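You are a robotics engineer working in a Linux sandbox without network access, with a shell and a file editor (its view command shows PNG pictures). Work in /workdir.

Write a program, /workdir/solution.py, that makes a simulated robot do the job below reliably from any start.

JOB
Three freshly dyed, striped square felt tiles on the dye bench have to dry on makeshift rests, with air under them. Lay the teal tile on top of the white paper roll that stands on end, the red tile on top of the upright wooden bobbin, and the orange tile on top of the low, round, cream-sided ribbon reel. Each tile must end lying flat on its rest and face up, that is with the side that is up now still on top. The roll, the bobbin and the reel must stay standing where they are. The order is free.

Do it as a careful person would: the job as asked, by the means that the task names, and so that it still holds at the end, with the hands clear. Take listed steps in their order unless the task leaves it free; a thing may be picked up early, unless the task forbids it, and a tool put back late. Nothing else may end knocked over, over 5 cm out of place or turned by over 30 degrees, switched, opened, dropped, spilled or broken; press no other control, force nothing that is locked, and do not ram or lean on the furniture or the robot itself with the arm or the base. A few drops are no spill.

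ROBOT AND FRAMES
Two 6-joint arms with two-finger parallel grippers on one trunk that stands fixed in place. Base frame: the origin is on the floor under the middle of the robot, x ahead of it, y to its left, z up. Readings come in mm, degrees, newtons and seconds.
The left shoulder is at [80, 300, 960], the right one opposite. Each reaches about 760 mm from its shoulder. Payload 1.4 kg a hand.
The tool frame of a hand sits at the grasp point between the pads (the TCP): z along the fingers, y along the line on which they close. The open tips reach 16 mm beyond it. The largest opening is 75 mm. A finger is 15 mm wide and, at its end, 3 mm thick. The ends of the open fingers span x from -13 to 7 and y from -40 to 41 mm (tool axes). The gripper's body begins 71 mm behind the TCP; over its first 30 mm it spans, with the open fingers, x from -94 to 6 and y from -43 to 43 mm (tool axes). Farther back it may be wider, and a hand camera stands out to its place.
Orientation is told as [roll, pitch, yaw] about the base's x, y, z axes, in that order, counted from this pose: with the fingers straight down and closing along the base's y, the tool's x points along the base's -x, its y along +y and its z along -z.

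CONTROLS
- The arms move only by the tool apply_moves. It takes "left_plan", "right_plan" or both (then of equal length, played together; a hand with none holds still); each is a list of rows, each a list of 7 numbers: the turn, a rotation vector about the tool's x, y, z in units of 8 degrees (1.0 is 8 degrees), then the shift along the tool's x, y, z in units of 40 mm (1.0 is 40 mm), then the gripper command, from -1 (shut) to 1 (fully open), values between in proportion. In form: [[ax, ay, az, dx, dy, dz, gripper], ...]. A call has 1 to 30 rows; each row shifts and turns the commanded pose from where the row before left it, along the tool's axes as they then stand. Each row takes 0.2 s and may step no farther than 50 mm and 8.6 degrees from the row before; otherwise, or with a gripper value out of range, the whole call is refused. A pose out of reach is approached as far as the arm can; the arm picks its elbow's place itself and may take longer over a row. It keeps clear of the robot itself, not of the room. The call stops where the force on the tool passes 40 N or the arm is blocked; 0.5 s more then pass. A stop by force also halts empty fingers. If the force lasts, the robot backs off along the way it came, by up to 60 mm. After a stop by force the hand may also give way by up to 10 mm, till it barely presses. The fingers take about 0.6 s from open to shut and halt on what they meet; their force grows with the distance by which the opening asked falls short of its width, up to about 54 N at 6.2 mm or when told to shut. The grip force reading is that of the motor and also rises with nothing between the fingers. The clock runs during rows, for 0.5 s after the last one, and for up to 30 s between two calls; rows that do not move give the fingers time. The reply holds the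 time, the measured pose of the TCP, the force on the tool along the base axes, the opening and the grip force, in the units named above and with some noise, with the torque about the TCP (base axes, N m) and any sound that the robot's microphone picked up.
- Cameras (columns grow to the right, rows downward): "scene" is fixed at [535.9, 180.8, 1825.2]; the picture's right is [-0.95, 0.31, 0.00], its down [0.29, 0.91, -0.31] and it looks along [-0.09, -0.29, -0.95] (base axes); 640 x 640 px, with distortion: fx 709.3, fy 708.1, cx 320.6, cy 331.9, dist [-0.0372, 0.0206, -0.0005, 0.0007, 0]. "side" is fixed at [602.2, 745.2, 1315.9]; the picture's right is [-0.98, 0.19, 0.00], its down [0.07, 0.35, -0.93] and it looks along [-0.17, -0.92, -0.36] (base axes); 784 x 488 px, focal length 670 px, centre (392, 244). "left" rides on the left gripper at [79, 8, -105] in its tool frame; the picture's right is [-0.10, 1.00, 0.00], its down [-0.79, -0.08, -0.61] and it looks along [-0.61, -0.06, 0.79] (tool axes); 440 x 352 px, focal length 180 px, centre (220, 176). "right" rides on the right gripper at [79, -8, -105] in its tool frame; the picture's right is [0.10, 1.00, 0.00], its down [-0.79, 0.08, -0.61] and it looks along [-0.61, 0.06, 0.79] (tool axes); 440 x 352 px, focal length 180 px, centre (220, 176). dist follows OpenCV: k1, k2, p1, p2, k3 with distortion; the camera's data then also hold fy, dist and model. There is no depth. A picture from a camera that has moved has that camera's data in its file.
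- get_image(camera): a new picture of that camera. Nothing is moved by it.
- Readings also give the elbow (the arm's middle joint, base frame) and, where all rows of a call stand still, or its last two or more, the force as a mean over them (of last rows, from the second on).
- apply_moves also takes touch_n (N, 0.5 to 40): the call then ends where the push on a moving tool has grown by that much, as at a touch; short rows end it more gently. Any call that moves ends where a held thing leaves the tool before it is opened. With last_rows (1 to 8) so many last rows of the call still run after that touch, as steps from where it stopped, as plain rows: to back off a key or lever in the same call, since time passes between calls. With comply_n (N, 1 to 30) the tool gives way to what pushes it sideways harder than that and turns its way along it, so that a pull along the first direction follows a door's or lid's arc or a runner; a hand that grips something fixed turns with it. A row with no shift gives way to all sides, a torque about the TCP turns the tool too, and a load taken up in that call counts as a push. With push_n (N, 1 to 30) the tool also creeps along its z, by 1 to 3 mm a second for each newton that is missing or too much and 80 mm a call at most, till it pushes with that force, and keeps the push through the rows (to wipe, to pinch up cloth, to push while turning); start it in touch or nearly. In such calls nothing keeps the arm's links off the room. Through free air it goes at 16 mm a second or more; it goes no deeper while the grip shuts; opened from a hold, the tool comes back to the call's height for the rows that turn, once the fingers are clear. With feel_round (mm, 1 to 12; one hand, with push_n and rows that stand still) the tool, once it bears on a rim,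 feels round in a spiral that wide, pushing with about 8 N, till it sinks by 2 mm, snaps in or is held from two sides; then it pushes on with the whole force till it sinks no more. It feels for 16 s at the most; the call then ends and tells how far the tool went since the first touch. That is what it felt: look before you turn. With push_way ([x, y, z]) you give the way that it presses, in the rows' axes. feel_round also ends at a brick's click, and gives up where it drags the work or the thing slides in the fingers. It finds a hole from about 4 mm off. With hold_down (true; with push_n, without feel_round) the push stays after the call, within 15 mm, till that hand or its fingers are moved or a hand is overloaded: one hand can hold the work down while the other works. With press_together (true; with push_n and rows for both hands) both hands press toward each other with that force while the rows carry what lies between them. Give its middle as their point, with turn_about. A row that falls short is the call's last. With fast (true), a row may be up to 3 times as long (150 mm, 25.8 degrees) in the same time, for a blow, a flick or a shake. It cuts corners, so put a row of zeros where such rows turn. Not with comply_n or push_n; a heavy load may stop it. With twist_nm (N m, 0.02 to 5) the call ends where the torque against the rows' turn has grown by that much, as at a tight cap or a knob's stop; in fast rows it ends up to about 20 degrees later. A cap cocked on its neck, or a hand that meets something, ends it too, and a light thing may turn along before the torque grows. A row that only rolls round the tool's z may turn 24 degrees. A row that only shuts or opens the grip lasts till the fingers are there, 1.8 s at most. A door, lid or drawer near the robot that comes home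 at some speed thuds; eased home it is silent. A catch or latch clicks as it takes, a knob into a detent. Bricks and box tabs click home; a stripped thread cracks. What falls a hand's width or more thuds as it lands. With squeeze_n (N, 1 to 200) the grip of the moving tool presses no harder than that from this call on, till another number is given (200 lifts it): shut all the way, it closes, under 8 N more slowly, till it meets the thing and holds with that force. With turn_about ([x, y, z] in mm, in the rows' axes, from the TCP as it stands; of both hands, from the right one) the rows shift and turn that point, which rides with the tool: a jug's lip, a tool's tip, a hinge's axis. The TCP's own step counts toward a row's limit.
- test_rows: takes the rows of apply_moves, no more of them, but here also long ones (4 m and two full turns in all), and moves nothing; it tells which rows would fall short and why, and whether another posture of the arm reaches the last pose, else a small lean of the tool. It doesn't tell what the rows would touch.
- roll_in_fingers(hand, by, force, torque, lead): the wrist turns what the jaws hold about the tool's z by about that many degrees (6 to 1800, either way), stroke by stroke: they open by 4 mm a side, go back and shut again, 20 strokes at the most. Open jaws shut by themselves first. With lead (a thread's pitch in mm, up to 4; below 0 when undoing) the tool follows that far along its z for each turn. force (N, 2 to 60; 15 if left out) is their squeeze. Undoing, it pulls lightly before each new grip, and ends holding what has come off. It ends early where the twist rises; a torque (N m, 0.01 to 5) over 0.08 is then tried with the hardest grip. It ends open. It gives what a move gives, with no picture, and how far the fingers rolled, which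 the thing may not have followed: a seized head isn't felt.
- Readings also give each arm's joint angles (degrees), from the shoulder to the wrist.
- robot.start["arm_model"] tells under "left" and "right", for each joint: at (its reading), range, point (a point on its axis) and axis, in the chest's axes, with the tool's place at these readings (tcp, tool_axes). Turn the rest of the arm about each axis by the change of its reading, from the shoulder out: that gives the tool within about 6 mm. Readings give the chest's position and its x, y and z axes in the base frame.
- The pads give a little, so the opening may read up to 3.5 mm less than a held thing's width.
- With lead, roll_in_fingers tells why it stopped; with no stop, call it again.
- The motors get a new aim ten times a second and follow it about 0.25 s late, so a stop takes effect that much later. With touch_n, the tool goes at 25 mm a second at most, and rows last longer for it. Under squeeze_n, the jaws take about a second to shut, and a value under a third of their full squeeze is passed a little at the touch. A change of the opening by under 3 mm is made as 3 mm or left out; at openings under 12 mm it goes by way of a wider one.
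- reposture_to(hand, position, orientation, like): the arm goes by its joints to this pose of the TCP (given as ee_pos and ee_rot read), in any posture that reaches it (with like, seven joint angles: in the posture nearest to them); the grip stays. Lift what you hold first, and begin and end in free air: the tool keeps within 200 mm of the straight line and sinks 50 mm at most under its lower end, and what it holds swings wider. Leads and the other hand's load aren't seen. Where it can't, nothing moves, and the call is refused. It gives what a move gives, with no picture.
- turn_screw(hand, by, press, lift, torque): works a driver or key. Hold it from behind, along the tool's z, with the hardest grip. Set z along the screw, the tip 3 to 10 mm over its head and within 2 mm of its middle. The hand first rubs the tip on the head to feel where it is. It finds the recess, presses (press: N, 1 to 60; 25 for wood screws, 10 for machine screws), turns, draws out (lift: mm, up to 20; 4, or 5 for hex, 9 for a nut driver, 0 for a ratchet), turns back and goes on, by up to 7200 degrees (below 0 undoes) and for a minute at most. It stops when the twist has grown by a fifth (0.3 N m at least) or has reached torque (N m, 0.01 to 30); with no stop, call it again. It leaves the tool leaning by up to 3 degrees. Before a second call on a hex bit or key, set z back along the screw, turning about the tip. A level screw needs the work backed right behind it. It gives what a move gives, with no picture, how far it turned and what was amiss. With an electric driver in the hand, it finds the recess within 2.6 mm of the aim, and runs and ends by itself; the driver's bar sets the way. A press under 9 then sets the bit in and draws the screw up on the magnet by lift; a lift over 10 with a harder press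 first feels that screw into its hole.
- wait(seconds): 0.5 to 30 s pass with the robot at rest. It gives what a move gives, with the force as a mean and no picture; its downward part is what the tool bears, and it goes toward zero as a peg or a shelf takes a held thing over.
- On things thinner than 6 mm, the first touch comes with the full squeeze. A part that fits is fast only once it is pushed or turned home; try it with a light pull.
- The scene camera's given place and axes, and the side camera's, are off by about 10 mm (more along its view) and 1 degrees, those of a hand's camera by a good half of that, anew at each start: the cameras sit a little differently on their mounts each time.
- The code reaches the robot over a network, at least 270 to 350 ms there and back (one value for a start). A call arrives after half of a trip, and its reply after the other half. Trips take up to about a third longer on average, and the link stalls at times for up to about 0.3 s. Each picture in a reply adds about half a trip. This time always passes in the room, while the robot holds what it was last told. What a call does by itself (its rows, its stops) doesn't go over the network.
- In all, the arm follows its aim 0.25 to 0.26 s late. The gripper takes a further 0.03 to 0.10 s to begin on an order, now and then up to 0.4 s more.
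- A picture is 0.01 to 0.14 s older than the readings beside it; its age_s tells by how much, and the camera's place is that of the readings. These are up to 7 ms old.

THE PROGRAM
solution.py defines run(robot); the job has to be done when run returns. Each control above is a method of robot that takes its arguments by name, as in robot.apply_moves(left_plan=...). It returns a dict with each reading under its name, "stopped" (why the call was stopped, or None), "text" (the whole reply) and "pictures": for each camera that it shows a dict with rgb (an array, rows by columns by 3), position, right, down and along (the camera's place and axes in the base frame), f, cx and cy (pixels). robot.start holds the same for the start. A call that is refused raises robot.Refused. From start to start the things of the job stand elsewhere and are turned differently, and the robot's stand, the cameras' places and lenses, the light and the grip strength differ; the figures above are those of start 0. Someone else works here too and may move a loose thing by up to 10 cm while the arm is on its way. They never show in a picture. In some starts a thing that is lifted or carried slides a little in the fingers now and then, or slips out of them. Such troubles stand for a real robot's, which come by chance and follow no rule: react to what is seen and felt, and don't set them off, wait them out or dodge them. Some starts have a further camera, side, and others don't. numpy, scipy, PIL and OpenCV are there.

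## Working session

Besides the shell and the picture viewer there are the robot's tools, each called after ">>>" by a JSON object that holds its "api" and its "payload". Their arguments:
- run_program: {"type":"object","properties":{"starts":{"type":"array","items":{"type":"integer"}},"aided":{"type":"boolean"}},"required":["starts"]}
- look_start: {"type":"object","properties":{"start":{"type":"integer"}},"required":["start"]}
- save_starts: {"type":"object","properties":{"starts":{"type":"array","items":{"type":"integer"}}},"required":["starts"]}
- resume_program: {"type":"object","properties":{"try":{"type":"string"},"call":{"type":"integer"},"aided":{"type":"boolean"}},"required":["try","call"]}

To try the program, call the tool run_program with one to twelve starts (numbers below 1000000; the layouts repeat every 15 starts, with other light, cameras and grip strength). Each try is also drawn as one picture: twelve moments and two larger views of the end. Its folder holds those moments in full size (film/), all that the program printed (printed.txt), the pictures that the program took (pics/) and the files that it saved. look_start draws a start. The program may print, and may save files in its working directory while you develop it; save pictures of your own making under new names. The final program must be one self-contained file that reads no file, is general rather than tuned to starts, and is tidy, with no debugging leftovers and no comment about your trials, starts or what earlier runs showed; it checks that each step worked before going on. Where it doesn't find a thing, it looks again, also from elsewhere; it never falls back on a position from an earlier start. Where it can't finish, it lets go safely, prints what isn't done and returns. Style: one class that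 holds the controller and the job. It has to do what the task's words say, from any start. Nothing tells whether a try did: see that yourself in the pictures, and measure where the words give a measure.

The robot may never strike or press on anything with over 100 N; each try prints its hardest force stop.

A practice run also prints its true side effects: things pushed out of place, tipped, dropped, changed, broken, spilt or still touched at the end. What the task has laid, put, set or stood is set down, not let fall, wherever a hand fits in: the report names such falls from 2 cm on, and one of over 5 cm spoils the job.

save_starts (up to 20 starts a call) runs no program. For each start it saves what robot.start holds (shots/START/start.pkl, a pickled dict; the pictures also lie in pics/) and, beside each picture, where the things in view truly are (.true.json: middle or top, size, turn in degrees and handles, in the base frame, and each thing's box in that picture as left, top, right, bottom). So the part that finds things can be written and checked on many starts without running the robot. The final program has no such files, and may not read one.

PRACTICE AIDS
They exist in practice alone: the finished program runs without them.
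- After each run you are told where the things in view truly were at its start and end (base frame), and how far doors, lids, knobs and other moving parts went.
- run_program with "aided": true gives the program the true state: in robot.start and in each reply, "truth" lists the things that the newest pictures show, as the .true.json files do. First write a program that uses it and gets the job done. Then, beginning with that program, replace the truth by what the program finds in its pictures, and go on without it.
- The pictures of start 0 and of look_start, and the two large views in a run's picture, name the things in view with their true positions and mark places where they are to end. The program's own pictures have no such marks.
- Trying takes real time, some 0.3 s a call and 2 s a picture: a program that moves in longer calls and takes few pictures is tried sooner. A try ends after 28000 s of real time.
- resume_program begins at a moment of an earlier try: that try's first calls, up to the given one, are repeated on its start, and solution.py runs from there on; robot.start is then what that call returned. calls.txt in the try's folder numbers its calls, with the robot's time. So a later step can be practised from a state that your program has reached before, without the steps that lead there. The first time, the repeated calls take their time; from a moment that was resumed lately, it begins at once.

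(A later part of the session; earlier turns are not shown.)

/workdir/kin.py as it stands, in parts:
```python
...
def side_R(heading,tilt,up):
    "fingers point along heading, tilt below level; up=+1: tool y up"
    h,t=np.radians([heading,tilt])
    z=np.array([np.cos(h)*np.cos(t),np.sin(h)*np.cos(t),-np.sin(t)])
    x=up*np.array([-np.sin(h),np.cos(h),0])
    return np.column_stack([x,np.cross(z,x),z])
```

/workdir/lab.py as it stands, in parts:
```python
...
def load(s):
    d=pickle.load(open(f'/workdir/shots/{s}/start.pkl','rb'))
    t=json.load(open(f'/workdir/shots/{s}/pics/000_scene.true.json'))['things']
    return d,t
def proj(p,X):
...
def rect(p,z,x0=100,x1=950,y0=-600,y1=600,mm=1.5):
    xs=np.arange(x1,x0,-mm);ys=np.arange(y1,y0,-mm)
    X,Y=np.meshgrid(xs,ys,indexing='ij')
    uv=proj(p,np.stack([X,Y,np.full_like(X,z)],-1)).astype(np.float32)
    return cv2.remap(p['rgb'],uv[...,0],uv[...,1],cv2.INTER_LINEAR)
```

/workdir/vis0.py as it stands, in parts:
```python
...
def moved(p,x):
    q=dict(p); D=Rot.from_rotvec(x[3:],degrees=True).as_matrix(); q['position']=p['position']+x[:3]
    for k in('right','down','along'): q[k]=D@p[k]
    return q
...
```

View /workdir/v/a.png

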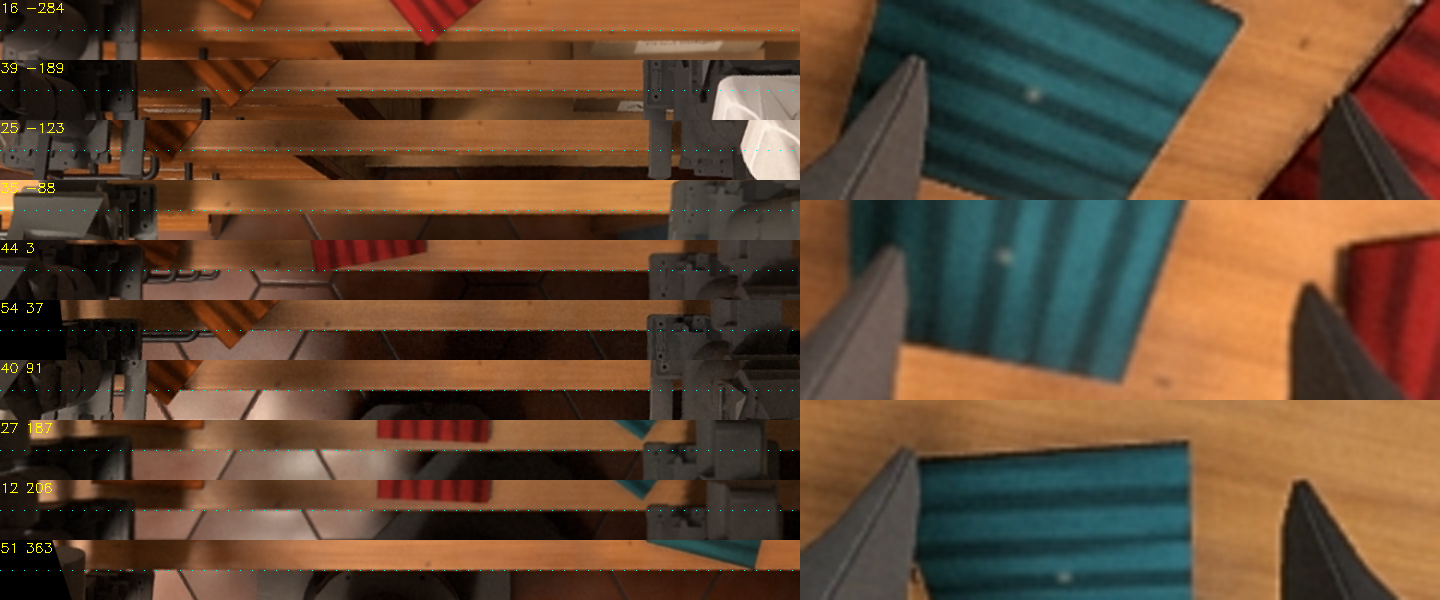

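```bash
cd /workdir && ls && cat kin.py && cat explib.py && cat e5.py
```

```text
a2.pkl
a2.py
a3.py
a4.py
cs.py
e1.py
e2.py
e3.py
e4.py
e5.py
explib.py
kin.py
lab.py
mont.py
pics
runs
scene_true.pkl
shots
solution.py
start0
v
vis0.py
import numpy as np
from scipy.spatial.transform import Rotation as Rot
SIDE={'left':1.0,'right':-1.0}
DOWN=np.diag([-1.0,1.0,-1.0])
UP=np.array([0,0,1.0])
LIM=np.array([[-148,173],[-88,118],[2,175],[-88,88],[2,178],[-118,118]],float)
def rot(axis,deg):
    return Rot.from_rotvec(np.asarray(axis,float)*np.radians(deg)).as_matrix()
def read_R(rpy): return Rot.from_euler('xyz',rpy,degrees=True).as_matrix()@DOWN
def to_rpy(R): return Rot.from_matrix(R@DOWN).as_euler('xyz',degrees=True)
def fk(hand,q,full=False):
    s=SIDE[hand]; q=np.radians(q)
    phi=-s*q[0]
    er=np.array([np.cos(phi),np.sin(phi),0]); et=np.array([-er[1],er[0],0])
    def un(t): return np.sin(t)*er+np.cos(t)*UP, -np.cos(t)*er+np.sin(t)*UP
    sh=np.array([60,300*s,960.])+20*er
    el=sh+264*un(q[1])[0]
    u,n=un(q[1]+q[2]); j5=el+245*u+60*n
    u,n=un(q[1]+q[2]+q[3]); w=j5+73.9*u
    b=s*(q[4]-np.pi/2)
    z=np.cos(b)*u+np.sin(b)*np.cross(n,u)
    g=-s*q[5]
    x=-np.cos(g)*n-np.sin(g)*np.cross(z,n)
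    R=np.column_stack([x,np.cross(z,x),z])
    p=w+166.4*z+44*x
    if full: return p,R,(sh,el,j5,w,u,n,et)
    return p,R
def ik(hand,p,R):
    s=SIDE[hand]; x,z=R[:,0],R[:,2]
    w=np.asarray(p,float)-166.4*z-44*x-np.array([60,300*s,960.])
    phi=np.arctan2(w[1],w[0]); er=np.array([np.cos(phi),np.sin(phi),0])
    t=np.arctan2(z@er,z[2])%(2*np.pi)
    u=np.sin(t)*er+np.cos(t)*UP; n=-np.cos(t)*er+np.sin(t)*UP
    b=np.arctan2(z@np.cross(n,u),z@u)
    g=np.arctan2(-x@np.cross(z,n),-x@n)
    j=w-73.9*u-20*er; r,h=j@er,j[2]; d=np.hypot(r,h); L=np.hypot(245,60)
    c=(d*d-264**2-L*L)/(2*264*L)
    if abs(c)>1: return None
    e=np.arccos(c); q2=np.arctan2(r,h)-np.arctan2(L*np.sin(e),264+L*c); q3=e+np.arctan2(60,245)
    return np.degrees([-s*phi,q2,q3,t-q2-q3,np.pi/2+s*b,-s*g])
def margin(q):
    return -99 if q is None else min((q-LIM[:,0]).min(),(LIM[:,1]-q).min())
def side_R(heading,tilt,up):
    "fingers point along heading, tilt below level; up=+1: tool y up"
    h,t=np.radians([heading,tilt])
    z=np.array([np.cos(h)*np.cos(t),np.sin(h)*np.cos(t),-np.sin(t)])
    x=up*np.array([-np.sin(h),np.cos(h),0])
    return np.column_stack([x,np.cross(z,x),z])
import pickle,os
class X:
    def __init__(s,robot):
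        s.r=robot; s.last=robot.start; s.log=[]
        s.cmd={h:s.pose(h) for h in SIDE}; s.g={h:1.0 for h in SIDE}
    def pose(s,h): return np.array(s.last[h+'_ee_pos'],float),read_R(s.last[h+'_ee_rot'])
    def rows(s,h,p,R,step=40,turn=7):
        p0,R0=s.cmd[h]; p=np.asarray(p,float)
        rv=Rot.from_matrix(R0.T@R).as_rotvec(degrees=True)
        n=int(max(1,np.ceil(np.linalg.norm(p-p0)/step),np.ceil(np.linalg.norm(rv)/turn)))
        out=[]
        for i in range(n):
            Ri=R0@Rot.from_rotvec(rv*i/n,degrees=True).as_matrix()
            out.append([*(rv/n/8),*(Ri.T@(p-p0)/n/40),s.g[h]])
        return [[float(v) for v in r] for r in out]
    def go(s,h,p,R=None,g=None,step=40,turn=7,tag='',**kw):
        if R is None: R=s.cmd[h][1]
        if g is not None: s.g[h]=g
        rows=s.rows(h,p,R,step,turn)
        for i in range(0,len(rows),30):
            s.last=s.r.apply_moves(**{h+'_plan':rows[i:i+30]},**kw)
            if s.last['stopped']: break
        s.cmd[h]=(np.asarray(p,float),R); s.show(h,tag)
    def show(s,h,tag=''):
        p,R=s.pose(h); L=s.last
        print(tag,h[0],'t',L['time_s'],'cmd',s.cmd[h][0].round(1),'err',(p-s.cmd[h][0]).round(1),Rot.from_matrix(R@s.cmd[h][1].T).as_rotvec(degrees=True).round(1),'F',L[h+'_ft_force'],'w',L[h+'_grip_width'],L[h+'_grasp_force'],'stop',L['stopped'],list(L.get('pictures',{})))
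    def pic(s,*cams,tag=''):
        for c in cams:
            r=s.r.get_image(camera=c); r['tag']=tag; r['cam']=c; s.log.append(r)
        return r
    def save(s): pickle.dump(s.log,open('log.pkl','wb'))
import sys
def run(robot):
    sys.stdout=open('dbg.txt','w',buffering=1)
    x=X(robot); h='left'; E=np.array([-2,-1,-2.])
    def tr(*cams,q=0):
        r=x.pic(*cams,'scene'); T=r['truth']; T=T['things'] if isinstance(T,dict) else T
        t=[a for a in T if a['name']=='felted coaster'][2]; e=[a for a in T if a['name']=='ribbon reel']
        assert t['centre'][2]>870; q or print('     tile',t['centre'],t['yaw'],t['tilt'],t['foot_top_z'],[a['centre'] for a in e]); return np.array(t['centre']),t['yaw']
    def go(p,R=None,**k): x.go(h,np.array(p)-E,R,**k); return x.pose(h)[0]+E
    x.go('right',[305,-300,1000],DOWN); x.go('right',[400,-200,1020],rot(UP,25)@rot([0,1,0],-35)@DOWN); x.go('right',[500,-70,990],side_R(30,10,-1))
    go([305,300,960],DOWN); go([380,200,950],DOWN,g=-1)
    R=rot(UP,-25)@rot([0,1,0],-20)@DOWN; z=R[:,2]
    show=x.show; x.show=lambda *a:None
    for goal,step,depth in ((500,6,11),(430,3,11),(500,20,11),(430,20,11),(500,12,7),(430,12,7),(500,12,17),(430,12,17),(394,12,11),(394,12,11)):
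        c,yaw=tr(q=1)
        if goal<400 and c[0]<398: break
        o=np.array([35 if goal<c[0] else -10,0,3]); t=c+o-16*z; go(t+[0,0,30],R)
        c,yaw=tr(q=1); c0=c; t=c+o-16*z; go(t+[0,0,20],R); p=t+[0,0,-depth]; p0=go(p,step=8)
        for k in range(4 if goal<400 else 1):
            if goal<400 and (c[0]<397 or p[0]+goal-c[0]<380): break
            p=p+[goal-c[0],116-c[1],0]; p1=go(p,step=step); c,yaw=tr(q=1)
        p[:2]=p1[:2]; go(p,step=10); go(p+[0,0,50],step=15); c2,yaw=tr(q=1)
        print(goal,step,depth,'hand',(p1-p0).round(),'tile',c-c0,c2-c0,c2,yaw)
    c=c2; x.show=show
    if not 385<c[0]<400: return
    a=np.radians(yaw+45); d=np.array([np.cos(a),np.sin(a),0]); g=c+66*d
    E=np.array([-1,2.6,-5]); R=side_R(0,22,1); f=np.array([1.,0,0])
    print(g,ik(h,g,R),ik(h,g-35*f,R))
    go([420,110,1020],side_R(-10,50,1),g=0.2)
    go(g-35*f+[0,0,70],R); 
    go(g-35*f+[0,0,0],R); tr(h,'right')
    go(g,R,step=10); tr(h,'right')
    go(g,R,g=-0.4); tr(h,'right')
    go(g+3*f+[0,0,30],R,step=8); tr(h,'right')
    go(g+10*f+[0,0,60],R,step=8); tr()
    go(g+10*f+[0,0,60],R,g=-1); tr(h,'right')
    go(g+40*f+[0,0,90],R,step=15); c,yaw=tr()
    off=c-x.pose(h)[0]; print(off)
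    p=np.array([594,90,909+17])-off+E
    go(p+[0,0,25],R,step=25); c,yaw=tr(h,'right'); p[:2]+=[594,90]-c[:2]
    go(p+[0,0,0],R,step=8); tr(h,'right')
    go(p+[0,0,0],R,g=-0.6); tr(h,'right')
    go(p+[0,0,-15],R,step=6); tr()
    go(p+[0,0,-30],R,step=6); tr(h,'right')
    go(p+[0,0,-30]-15*f,R,step=6); tr(h,'right')
    go(p+[0,0,-30]-50*f,R,step=6); tr(h,'right')
    for k in range(1,7): go(p+[0,0,-30-8*k]-50*f,R,step=6)
    tr(h,'right')
    go(p+[0,0,0]-50*f,side_R(0,10,1))
    for k in range(1,7): go(p+[0,0,-20-8*k]-50*f,step=6)
    tr(h,'right')
    go(p+[0,0,60]-50*f,R)
```

```bash
cd /workdir && cat lab.py && cat vis0.py && cat mont.py && ls runs
```

```text
import pickle,json,numpy as np,cv2
def load(s):
    d=pickle.load(open(f'/workdir/shots/{s}/start.pkl','rb'))
    t=json.load(open(f'/workdir/shots/{s}/pics/000_scene.true.json'))['things']
    return d,t
def proj(p,X):
    R=np.array([p['right'],p['down'],p['along']],float)
    c=(np.asarray(X,float)-p['position'])@R.T
    x=c[...,0]/c[...,2];y=c[...,1]/c[...,2]
    k=p.get('dist')
    if k is not None:
        r=x*x+y*y;g=1+k[0]*r+k[1]*r*r+k[4]*r**3
        x,y=x*g+2*k[2]*x*y+k[3]*(r+2*x*x),y*g+k[2]*(r+2*y*y)+2*k[3]*x*y
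    return np.stack([p['f']*x+p['cx'],p.get('fy',p['f'])*y+p['cy']],-1)
def rect(p,z,x0=100,x1=950,y0=-600,y1=600,mm=1.5):
    xs=np.arange(x1,x0,-mm);ys=np.arange(y1,y0,-mm)
    X,Y=np.meshgrid(xs,ys,indexing='ij')
    uv=proj(p,np.stack([X,Y,np.full_like(X,z)],-1)).astype(np.float32)
    return cv2.remap(p['rgb'],uv[...,0],uv[...,1],cv2.INTER_LINEAR)
import numpy as np,cv2
from scipy.optimize import least_squares
from scipy.spatial.transform import Rotation as Rot
from lab import *
def ring(r,zs,n=48):
    a=np.arange(n)*2*np.pi/n
    return np.array([[r*np.cos(t),r*np.sin(t),z] for z in zs for t in a])
SLAB=np.array([[x,y,z] for x in(-55,55) for y in(-55,55) for z in(-3,3)],float)
SH={'teal':SLAB,'red':SLAB,'orange':SLAB,'roll':ring(24,(-25,25)),'reel':ring(42,(11,13)),'bobbin':ring(23.5,(30,35))}
NAMES=['teal','roll','red','bobbin','orange','reel']
def wood_of(p):
    w=rect(p,880,390,720,-300,300,5).reshape(-1,3).astype(float)+1
    u,v=w[:,1]/w[:,0],w[:,2]/w[:,0]; k=(u>.5)&(u<.78)&(v>.2)&(v<.52)&(w[:,0]>60)
    return np.array([np.median(u[k]),np.median(v[k]),np.median(w[k,0])])
def classes(p,wood):
    im=cv2.GaussianBlur(p['rgb'].astype(np.float32),(0,0),0.7)+1
    u=np.log(im[...,1]/im[...,0]/wood[0]); v=np.log(im[...,2]/im[...,0]/wood[1]); l=im.max(2)/wood[2]
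    pale=(u>.2)&(u<.55)&(v>.4)&(v<1.15)
    return dict(teal=(u>.7)&(abs(v-u-.6)<.35),red=(u<-.6)&(v-u>0),orange=(u<-.2)&(v<-.55)&(v-u<-.2),roll=pale&(l>.75),reel=pale&(l>.9),bobbin=(u>.04)&(u<.2)&(abs(v)<.3)&(l>.9),grey=pale&(l<.75))
def sample(img,pts): 
    return cv2.remap(img,pts[...,0].astype(np.float32),pts[...,1].astype(np.float32),cv2.INTER_LINEAR)
def edges(p,C,name,pos,R,reach):
    V=SH[name]; W=V@R.T+pos
    if ((W-p['position'])@p['along']).min()<15: return None
    uv=proj(p,W); h=cv2.convexHull(uv.astype(np.float32),returnPoints=False)[:,0]; g=np.roll(h,-1)
    e=uv[g]-uv[h]; L=np.linalg.norm(e,axis=1)+1e-9; cum=np.r_[0,np.cumsum(L)]
    s=np.arange(0,cum[-1],max(2.5,cum[-1]/150)); k=np.searchsorted(cum,s,'right')-1; t=(s-cum[k])/L[k]
    P=V[h[k]]+t[:,None]*(V[g[k]]-V[h[k]]); c=proj(p,P@R.T+pos); n=np.c_[e[k,1],-e[k,0]]/L[k,None]
    n*=np.sign(((c-uv.mean(0))*n).sum(1))[:,None]
    o=np.arange(-reach-3,reach+4); m=sample(C[name].astype(np.float32),c[:,None]+o[None,:,None]*n[:,None])
    N=len(o); sc=sum(m[:,3-j:N-3-j]-m[:,3+j:N-3+j] for j in(1,2,3))/3
    b=(sc-0.2*np.abs(o[3:-3])/reach).argmax(1); ok=sc[np.arange(len(b)),b]>.6
    c=c+o[3:-3][b,None]*n
    f=np.arange(-3,3.01,.5); col=sample(p['rgb'].astype(np.float32),c[:,None]+f[None,:,None]*n[:,None])
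    a,z=col[:,:2].mean(1),col[:,-2:].mean(1); d=a-z
    w=np.clip(((col-z[:,None])*d[:,None]).sum(2)/((d*d).sum(1)[:,None]+1e-6),0,1)
    off=(w.sum(1)-0.5*(w[:,0]+w[:,-1]))*.5-3
    H,Wd=C[name].shape
    ok&=(c[:,0]>4)&(c[:,1]>4)&(c[:,0]<Wd-5)&(c[:,1]<H-5)&(sample(C['grey'].astype(np.float32),(c+4*n)[:,None])[:,0]<.5)
    c=c+np.where(np.linalg.norm(d,axis=1)>20,off,0)[:,None]*n
    return P[ok],c[ok],n[ok]
def moved(p,x):
    q=dict(p); D=Rot.from_rotvec(x[3:],degrees=True).as_matrix(); q['position']=p['position']+x[:3]
    for k in('right','down','along'): q[k]=D@p[k]
    return q
def pnp(p,objs,wood,reaches=(25,12,5,3)):
    C=classes(p,wood); x=np.zeros(6)
    for reach in reaches:
        q=moved(p,x); E=[]
        for nme,(pos,R) in objs.items():
            if reach>6 and nme in('reel','bobbin','roll'): continue
            e=edges(q,C,nme,pos,R,reach)
            if e is not None: E.append((e[0]@R.T+pos,e[1],e[2]))
        P,c,n=[np.concatenate(a) for a in zip(*E)]
        f=lambda x:np.r_[((proj(moved(p,x),P)-c)*n).sum(1),x/[30,30,30,10,10,10]]
        r=least_squares(f,x,loss='cauchy',f_scale=reach/6); x=r.x
    return x,np.median(abs(r.fun[:-6])),len(c),c,np.sqrt(np.diag(np.linalg.inv(r.jac.T@r.jac)))
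def objs_of(t): return {n:(np.array(th['centre']),Rot.from_euler('z',th['yaw'],degrees=True).as_matrix()) for n,th in zip(NAMES,t)}
import sys,cv2,numpy as np
# usage: mont.py cols scale gamma file[:x0,y0,x1,y1] ...
cols=int(sys.argv[1]); sc=float(sys.argv[2]); g=float(sys.argv[3]); ims=[]
for a in sys.argv[4:]:
    f,*c=a.split(':'); im=cv2.imread(f)
    if c: x0,y0,x1,y1=map(int,c[0].split(',')); im=im[y0:y1,x0:x1]
    im=cv2.resize(im,None,fx=sc,fy=sc,interpolation=cv2.INTER_CUBIC if sc>1 else cv2.INTER_AREA)
    im=(255*(im/255)**g).astype(np.uint8); cv2.putText(im,f.split('/')[-1][:-4],(2,12),0,0.45,(0,255,255)); ims.append(im)
H=max(i.shape[0] for i in ims);W=max(i.shape[1] for i in ims)
out=np.zeros((H*-(-len(ims)//cols),W*cols,3),np.uint8)
for k,i in enumerate(ims): out[k//cols*H:k//cols*H+i.shape[0],k%cols*W:k%cols*W+i.shape[1]]=i
cv2.imwrite('/workdir/v/a.png',out)
002_start0
005_start0
005_start20
005_start7
006_start0
007_start0
008_start0
009_start0
010_start0
```

View /workdir/start0/pics/000_scene.png

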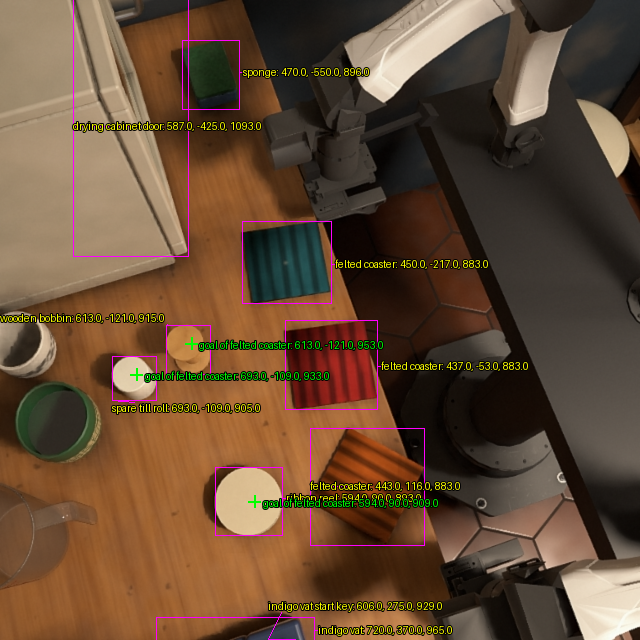

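```bash
cd /workdir && cat > t1.py <<'E'
from lab import *
ims=[]
for s in range(15):
    d,t=load(s)
    print(s,[ (a['centre'][0].__round__(),a['centre'][1].__round__())+((round(a['yaw']),) if i%2==0 else ()) for i,a in enumerate(t[:6])])
    im=rect(d['pictures']['scene'],880,280,900,-520,480,3.0)
    im=cv2.cvtColor(im,cv2.COLOR_RGB2BGR); cv2.putText(im,str(s),(3,15),0,0.6,(0,255,255)); ims.append(im)
ims.append(ims[0]*0)
cv2.imwrite('v/a.png',np.vstack([np.hstack(ims[i:i+4]) for i in range(0,16,4)]))
d,t=load(0)
for a in t: print(a)
E
python3 t1.py
```

```text
0 [(450, -217, -99), (693, -109), (437, -53, -100), (613, -121), (443, 116, 133), (594, 90)]
1 [(506, -342, -35), (678, -84), (442, -34, -140), (615, 50), (465, 167, 57), (640, 159)]
2 [(496, -209, 106), (645, -142), (431, 13, 172), (596, -43), (439, 196, -51), (689, 180)]
3 [(472, -304, 57), (685, -118), (476, -36, -145), (589, -162), (460, 248, -131), (635, 76)]
4 [(458, -266, 169), (591, -154), (436, -100, 160), (640, -5), (481, 254, -102), (622, 89)]
5 [(490, -202, -72), (606, -45), (475, 42, 95), (660, 45), (483, 197, 69), (679, 183)]
6 [(450, -312, -104), (674, -224), (534, -137, 115), (592, -260), (473, 157, -173), (706, -20)]
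7 [(447, -214, -176), (570, -100), (434, -26, 27), (613, -15), (499, 150, 144), (666, 188)]
8 [(439, -290, -71), (633, -178), (479, -73, 51), (596, -25), (392, 259, -179), (641, 102)]
9 [(509, -292, 4), (690, -191), (497, -45, -58), (671, -36), (439, 170, -135), (629, 121)]
10 [(434, -134, -22), (575, -120), (450, 9, 2), (590, -5), (393, 241, 52), (599, 187)]
11 [(416, -280, 15), (569, -176), (389, -30, 100), (588, -57), (373, 160, 91), (629, 127)]
12 [(468, -229, 54), (626, -122), (446, -35, 178), (640, 23), (460, 248, -93), (657, 220)]
13 [(427, -244, -92), (617, -147), (493, -56, -130), (690, -155), (471, 224, -6), (686, 67)]
14 [(483, -322, -34), (667, -83), (442, 39, -170), (591, 37), (455, 254, 62), (675, 175)]
{'name': 'felted coaster', 'centre': [450.0, -217.0, 883.0], 'size': [110.0, 110.0, 6.0], 'yaw': -99.0, 'tilt': 0, 'foot_top_z': [880.0, 886.0], 'box': [242, 221, 331, 303]}
{'name': 'spare till roll', 'centre': [693.0, -109.0, 905.0], 'size': [48.0, 48.0, 50.0], 'yaw': 25.0, 'tilt': 0, 'foot_top_z': [880.0, 930.0], 'box': [112, 356, 156, 400]}
{'name': 'felted coaster', 'centre': [437.0, -53.0, 883.0], 'size': [110.0, 110.0, 6.0], 'yaw': -100.0, 'tilt': 0, 'foot_top_z': [880.0, 886.0], 'box': [285, 320, 377, 409]}
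{'name': 'wooden bobbin', 'centre': [613.0, -121.0, 915.0], 'size': [48.0, 46.0, 70.0], 'yaw': -160.0, 'tilt': 0, 'foot_top_z': [880.0, 950.0], 'box': [166, 325, 210, 374]}
{'name': 'felted coaster', 'centre': [443.0, 116.0, 883.0], 'size': [110.0, 110.0, 6.0], 'yaw': 133.0, 'tilt': 0, 'foot_top_z': [880.0, 886.0], 'box': [310, 428, 424, 545]}
{'name': 'ribbon reel', 'centre': [594.0, 90.0, 893.0], 'size': [84.0, 84.0, 26.0], 'yaw': -145.0, 'tilt': 0, 'foot_top_z': [880.0, 906.0], 'box': [215, 467, 282, 535]}
{'name': 'wool skein', 'centre': [460.0, 450.0, 900.0], 'size': [124.0, 44.0, 40.0], 'yaw': 90.0, 'tilt': 0, 'foot_top_z': [880.0, 920.0]}
{'name': 'wool skein', 'centre': [525.0, 450.0, 900.0], 'size': [124.0, 44.0, 40.0], 'yaw': 90.0, 'tilt': 0, 'foot_top_z': [880.0, 920.0]}
{'name': 'sponge', 'centre': [470.0, -550.0, 896.0], 'corners': [[440.0, -505.0, 883.0], [440.0, -595.0, 883.0], [500.0, -595.0, 883.0], [500.0, -505.0, 909.0]], 'top_z': 912.0, 'box': [182, 40, 239, 109]}
{'name': 'indigo vat start key', 'centre': [606.0, 275.0, 929.0], 'handles': [[606.0, 275.0, 935.0]], 'moves': 'slides', 'axis': [0.0, 0.0, -1.0], 'now': -0.0, 'shut_open': [0.0, 6.0], 'box': [268, 639, 295, 665]}
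{'name': 'dye bench undyed drawer', 'centre': [580.0, 300.0, 743.0], 'handles': [[366.0, 300.0, 750.0]], 'moves': 'slides', 'axis': [-1.0, 0.0, 0.0], 'now': 0.0, 'shut_open': [0.0, 328.0]}
{'name': 'indigo vat power switch', 'centre': [605.0, 470.0, 929.0], 'handles': [[604.0, 470.0, 935.0]], 'moves': 'turns', 'axis': [0.0, 1.0, 0.0], 'pivot': [606.0, 470.0, 926.0], 'now': -12.0, 'shut_open': [-12.0, 12.0]}
{'name': 'drying cabinet door', 'centre': [587.0, -425.0, 1093.0], 'handles': [[542.0, -566.0, 1100.0]], 'moves': 'turns', 'axis': [0.0, 0.0, -1.0], 'pivot': [588.0, -260.0, 880.0], 'now': 0.0, 'shut_open': [0.0, 105.0], 'box': [73, -2, 188, 256]}
{'name': 'dye bench indigo drawer', 'centre': [580.0, 300.0, 618.0], 'handles': [[366.0, 300.0, 625.0]], 'moves': 'slides', 'axis': [-1.0, 0.0, 0.0], 'now': 0.0, 'shut_open': [0.0, 328.0]}
{'name': 'indigo vat', 'centre': [720.0, 370.0, 965.0], 'size': [273.0, 290.0, 170.0], 'yaw': -90.0, 'tilt': 0, 'foot_top_z': [880.0, 1050.0], 'box': [156, 617, 314, 665]}
```

View /workdir/v/a.png

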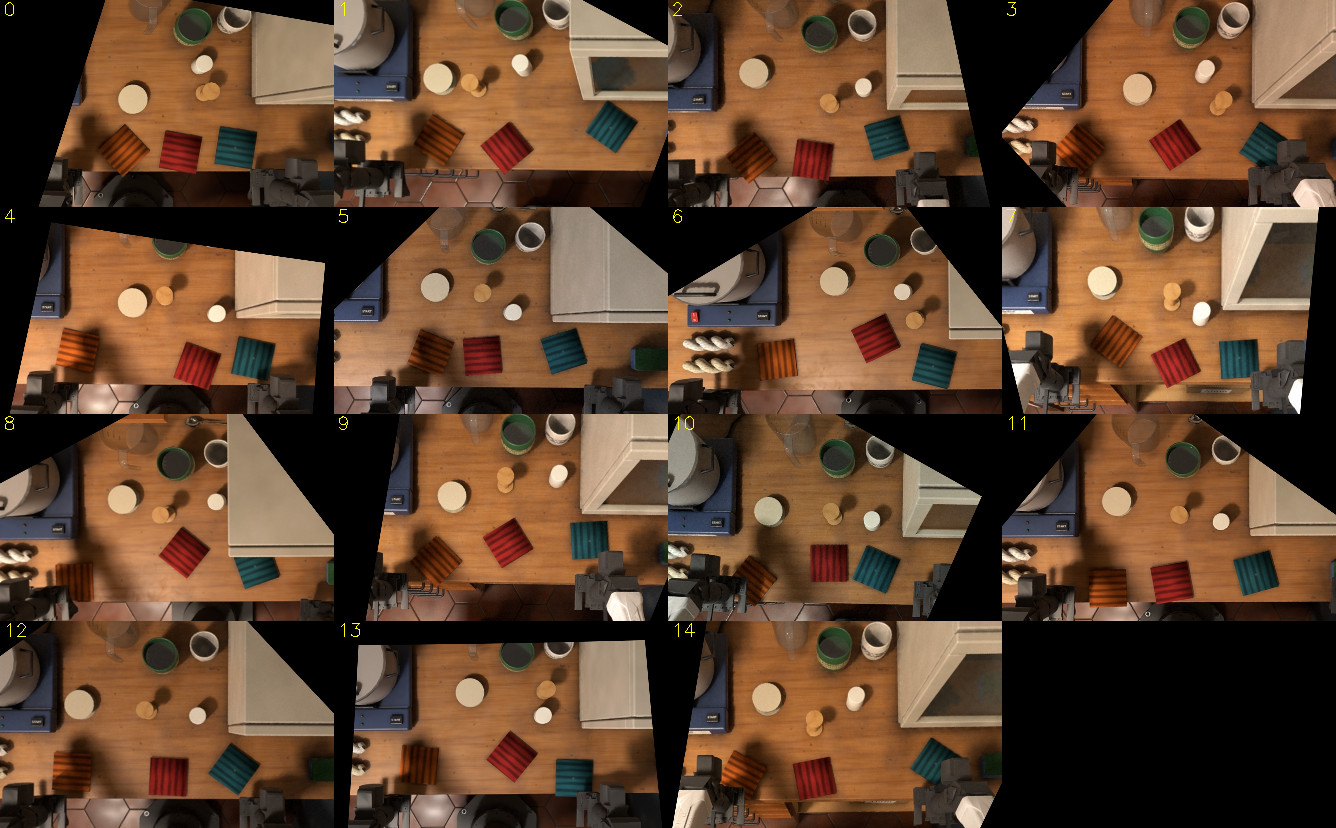

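```bash
cd /workdir && ls runs/010_start0/pics | grep -v json | tail -32 | tr '\n' ' '; tail -48 runs/010_start0/dbg.txt | cut -c1-120 | head -30; cat runs/010_start0/pics/$(ls runs/010_start0/pics | grep left.json | tail -1)
```

```text
130_right.png 131_scene.png 133_scene.png 135_left.png 136_right.png 137_scene.png 139_scene.png 141_left.png 142_right.png 143_scene.png 145_left.png 146_right.png 147_scene.png 149_left.png 150_right.png 151_scene.png 153_scene.png 155_left.png 156_right.png 157_scene.png 159_left.png 160_right.png 161_scene.png 163_left.png 164_right.png 165_scene.png 172_left.png 173_right.png 174_scene.png 183_left.png 184_right.png 185_scene.png  -44.38679442]
 l t 125.1 cmd [ 421.   107.4 1025. ] err [ 2.   1.6 -2.7] [0.2 0.6 0.2] F [3.0, -1.2, 1.9] w 44.7 0.1 stop None []
 l t 127.1 cmd [298.  115.7 958. ] err [ 2.  -0.4  1.3] [-0.4  0.1 -0. ] F [-0.8, 1.2, 2.7] w 44.7 0.2 stop None []
 l t 128.4 cmd [298.  115.7 888. ] err [ 2.6 -0.9  2.2] [-0.7 -0.   0.1] F [-1.7, -0.3, 4.5] w 44.7 0.1 stop None []
     tile [398.0, 116.0, 883.0] 133.0 0 [880.0, 886.0] [[594.0, 90.0, 893.0]]
 l t 131.4 cmd [333.  115.7 888. ] err [-0.7  2.6  0.8] [ 0.2 -0.1  0.2] F [-2.6, 2.6, 2.3] w 44.7 0.1 stop None []
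     tile [398.0, 116.0, 883.0] 133.0 0 [880.0, 886.0] [[594.0, 90.0, 893.0]]
 l t 134.1 cmd [333.  115.7 888. ] err [-0.1  2.3 -0.3] [0.4 0.  0.2] F [-2.0, 1.5, 2.4] w 22.6 0.5 stop None []
     tile [399.0, 116.0, 884.0] 133.0 1 [880.0, 887.0] [[594.0, 90.0, 893.0]]
 l t 137.2 cmd [336.  115.7 918. ] err [-0.1  2.5 -3.9] [0.7 0.1 0.2] F [0.9, -0.1, -4.5] w 22.6 0.1 stop None []
     tile [401.0, 116.0, 897.0] 132.0 11 [880.0, 913.0] [[594.0, 90.0, 893.0]]
 l t 140.2 cmd [343.  115.7 948. ] err [-0.6  2.  -3.9] [0.5 0.1 0.3] F [-1.1, 0.7, -4.3] w 22.6 0.1 stop None []
     tile [406.0, 116.0, 911.0] 131.0 22 [880.0, 943.0] [[594.0, 90.0, 893.0]]
 l t 141.9 cmd [343.  115.7 948. ] err [-0.5  2.2 -3.9] [0.7 0.4 0.2] F [-0.6, 0.1, -0.8] w 3.4 53.8 stop None []
     tile [410.0, 116.0, 920.0] 131.0 21 [890.0, 950.0] [[594.0, 90.0, 893.0]]
 l t 144.8 cmd [373.  115.7 978. ] err [-1.3  1.7 -6. ] [0.6 0.6 0.3] F [-0.6, -1.6, -3.4] w 3.4 54.0 stop None []
     tile [438.0, 116.0, 947.0] 131.0 21 [916.0, 978.0] [[594.0, 90.0, 893.0]]
[ 66.3  -1.4 -25. ]
 l t 147.5 cmd [527.7  91.4 976. ] err [-1.6  1.5  1.7] [-0.3 -0.1  0.3] F [-4.9, 4.2, -0.2] w 3.4 54.3 stop None []
     tile [591.0, 89.0, 951.0] 131.0 21 [920.0, 982.0] [[594.0, 90.0, 893.0]]
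 l t 150.6 cmd [530.7  92.4 951. ] err [ 0.5 -0.7  3.5] [-0.2  0.1  0.3] F [-0.2, -0.8, 2.0] w 3.4 53.8 stop None []
     tile [597.0, 88.0, 927.0] 131.0 22 [896.0, 959.0] [[594.0, 90.0, 893.0]]
 l t 153.2 cmd [530.7  92.4 951. ] err [ 1.3 -0.6  4.3] [-0.  -0.3 -0.1] F [-0.9, -0.8, 1.5] w 14.6 0.0 stop None []
     tile [597.0, 87.0, 924.0] 130.0 22 [893.0, 956.0] [[594.0, 90.0, 893.0]]
 l t 156.1 cmd [530.7  92.4 936. ] err [ 1.2 -0.7  5.9] [-0.1 -0.3 -0.1] F [-1.1, -0.5, 2.8] w 14.6 0.0 stop None []
     tile [599.0, 87.0, 919.0] 131.0 15 [896.0, 942.0] [[594.0, 90.0, 893.0]]
 l t 158.0 cmd [530.7  92.4 921. ] err [ 2.7 -1.3 10.6] [-0.9 -1.2 -0.1] F [0.7, -1.3, 2.1] w 14.6 0.1 stop None []
     tile [599.0, 87.0, 915.0] 132.0 10 [899.0, 932.0] [[594.0, 90.0, 893.0]]
 l t 160.9 cmd [515.7  92.4 921. ] err [ 2.6  1.3 -7.2] [ 0.7  1.  -0.3] F [3.6, -2.3, -1.4] w 14.6 0.0 stop None []
     tile [598.0, 89.0, 909.0] 130.0 0 [906.0, 912.0] [[594.0, 90.0, 893.0]]
{"position": [383.8, 169.0, 923.4], "right": [0.0878, 0.0006, 0.9961], "down": [-0.6134, -0.7879, 0.0546], "along": [0.7848, -0.6158, -0.0687], "f": 180.3, "cx": 220.0, "cy": 176.0, "age_s": 0.025}
```

```bash
cd /workdir && cat > t2.py <<'E'
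from lab import *
from vis0 import moved
from kin import *
import json
S=pickle.load(open('scene_true.pkl','rb'))
def lp(f):
    p=json.load(open(f+'.json')); p={k:(np.array(v) if isinstance(v,list) else v) for k,v in p.items()}; p['rgb']=cv2.imread(f+'.png'); return p
p=moved(lp('runs/010_start0/pics/143_scene'),S[0])
R=side_R(0,21,1); t=np.array([591,89,951.])-66*R[:,2]
zs=np.arange(40,-260,-.4); xs=np.arange(130,-150,-.4)
Z,X=np.meshgrid(zs,xs,indexing='ij')
uv=proj(p,t+Z[...,None]*R[:,2]+X[...,None]*R[:,0]).astype(np.float32)
im=cv2.remap(p['rgb'],uv[...,0],uv[...,1],cv2.INTER_CUBIC); im=(255*(im/255)**.55).astype(np.uint8)
for z in range(0,-260,-50): cv2.line(im,(0,int((40-z)/.4)),(700,int((40-z)/.4)),(0,255,255)); cv2.putText(im,str(z),(0,int((40-z)/.4)),0,.4,(0,255,255))
for x in range(100,-150,-50): cv2.line(im,(int((130-x)/.4),0),(int((130-x)/.4),750),(0,255,255)); cv2.putText(im,str(x),(int((130-x)/.4),12),0,.4,(0,255,255))
a=cv2.imread('runs/010_start0/pics/164_right.png'); b=cv2.imread('runs/010_start0/pics/141_left.png')
c=np.vstack([a,b]); c=(255*(c/255)**.55).astype(np.uint8); c=cv2.resize(c,(469,750))
cv2.imwrite('v/a.png',np.hstack([im,c]))
E
python3 t2.py; ls runs/005_start0/pics | grep png | tr '\n' ' '
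```

```text
000_left.png 000_right.png 000_scene.png 000_side.png 004_right.png 007_right.png 009_right.png 012_right.png 014_right.png 016_right.png 019_right.png 021_right.png 024_right.png 026_right.png 029_right.png 032_left.png 035_left.png 037_left.png 040_left.png 042_left.png 044_left.png 047_left.png 049_left.png 052_left.png 054_left.png 057_left.png 059_scene.png 
```

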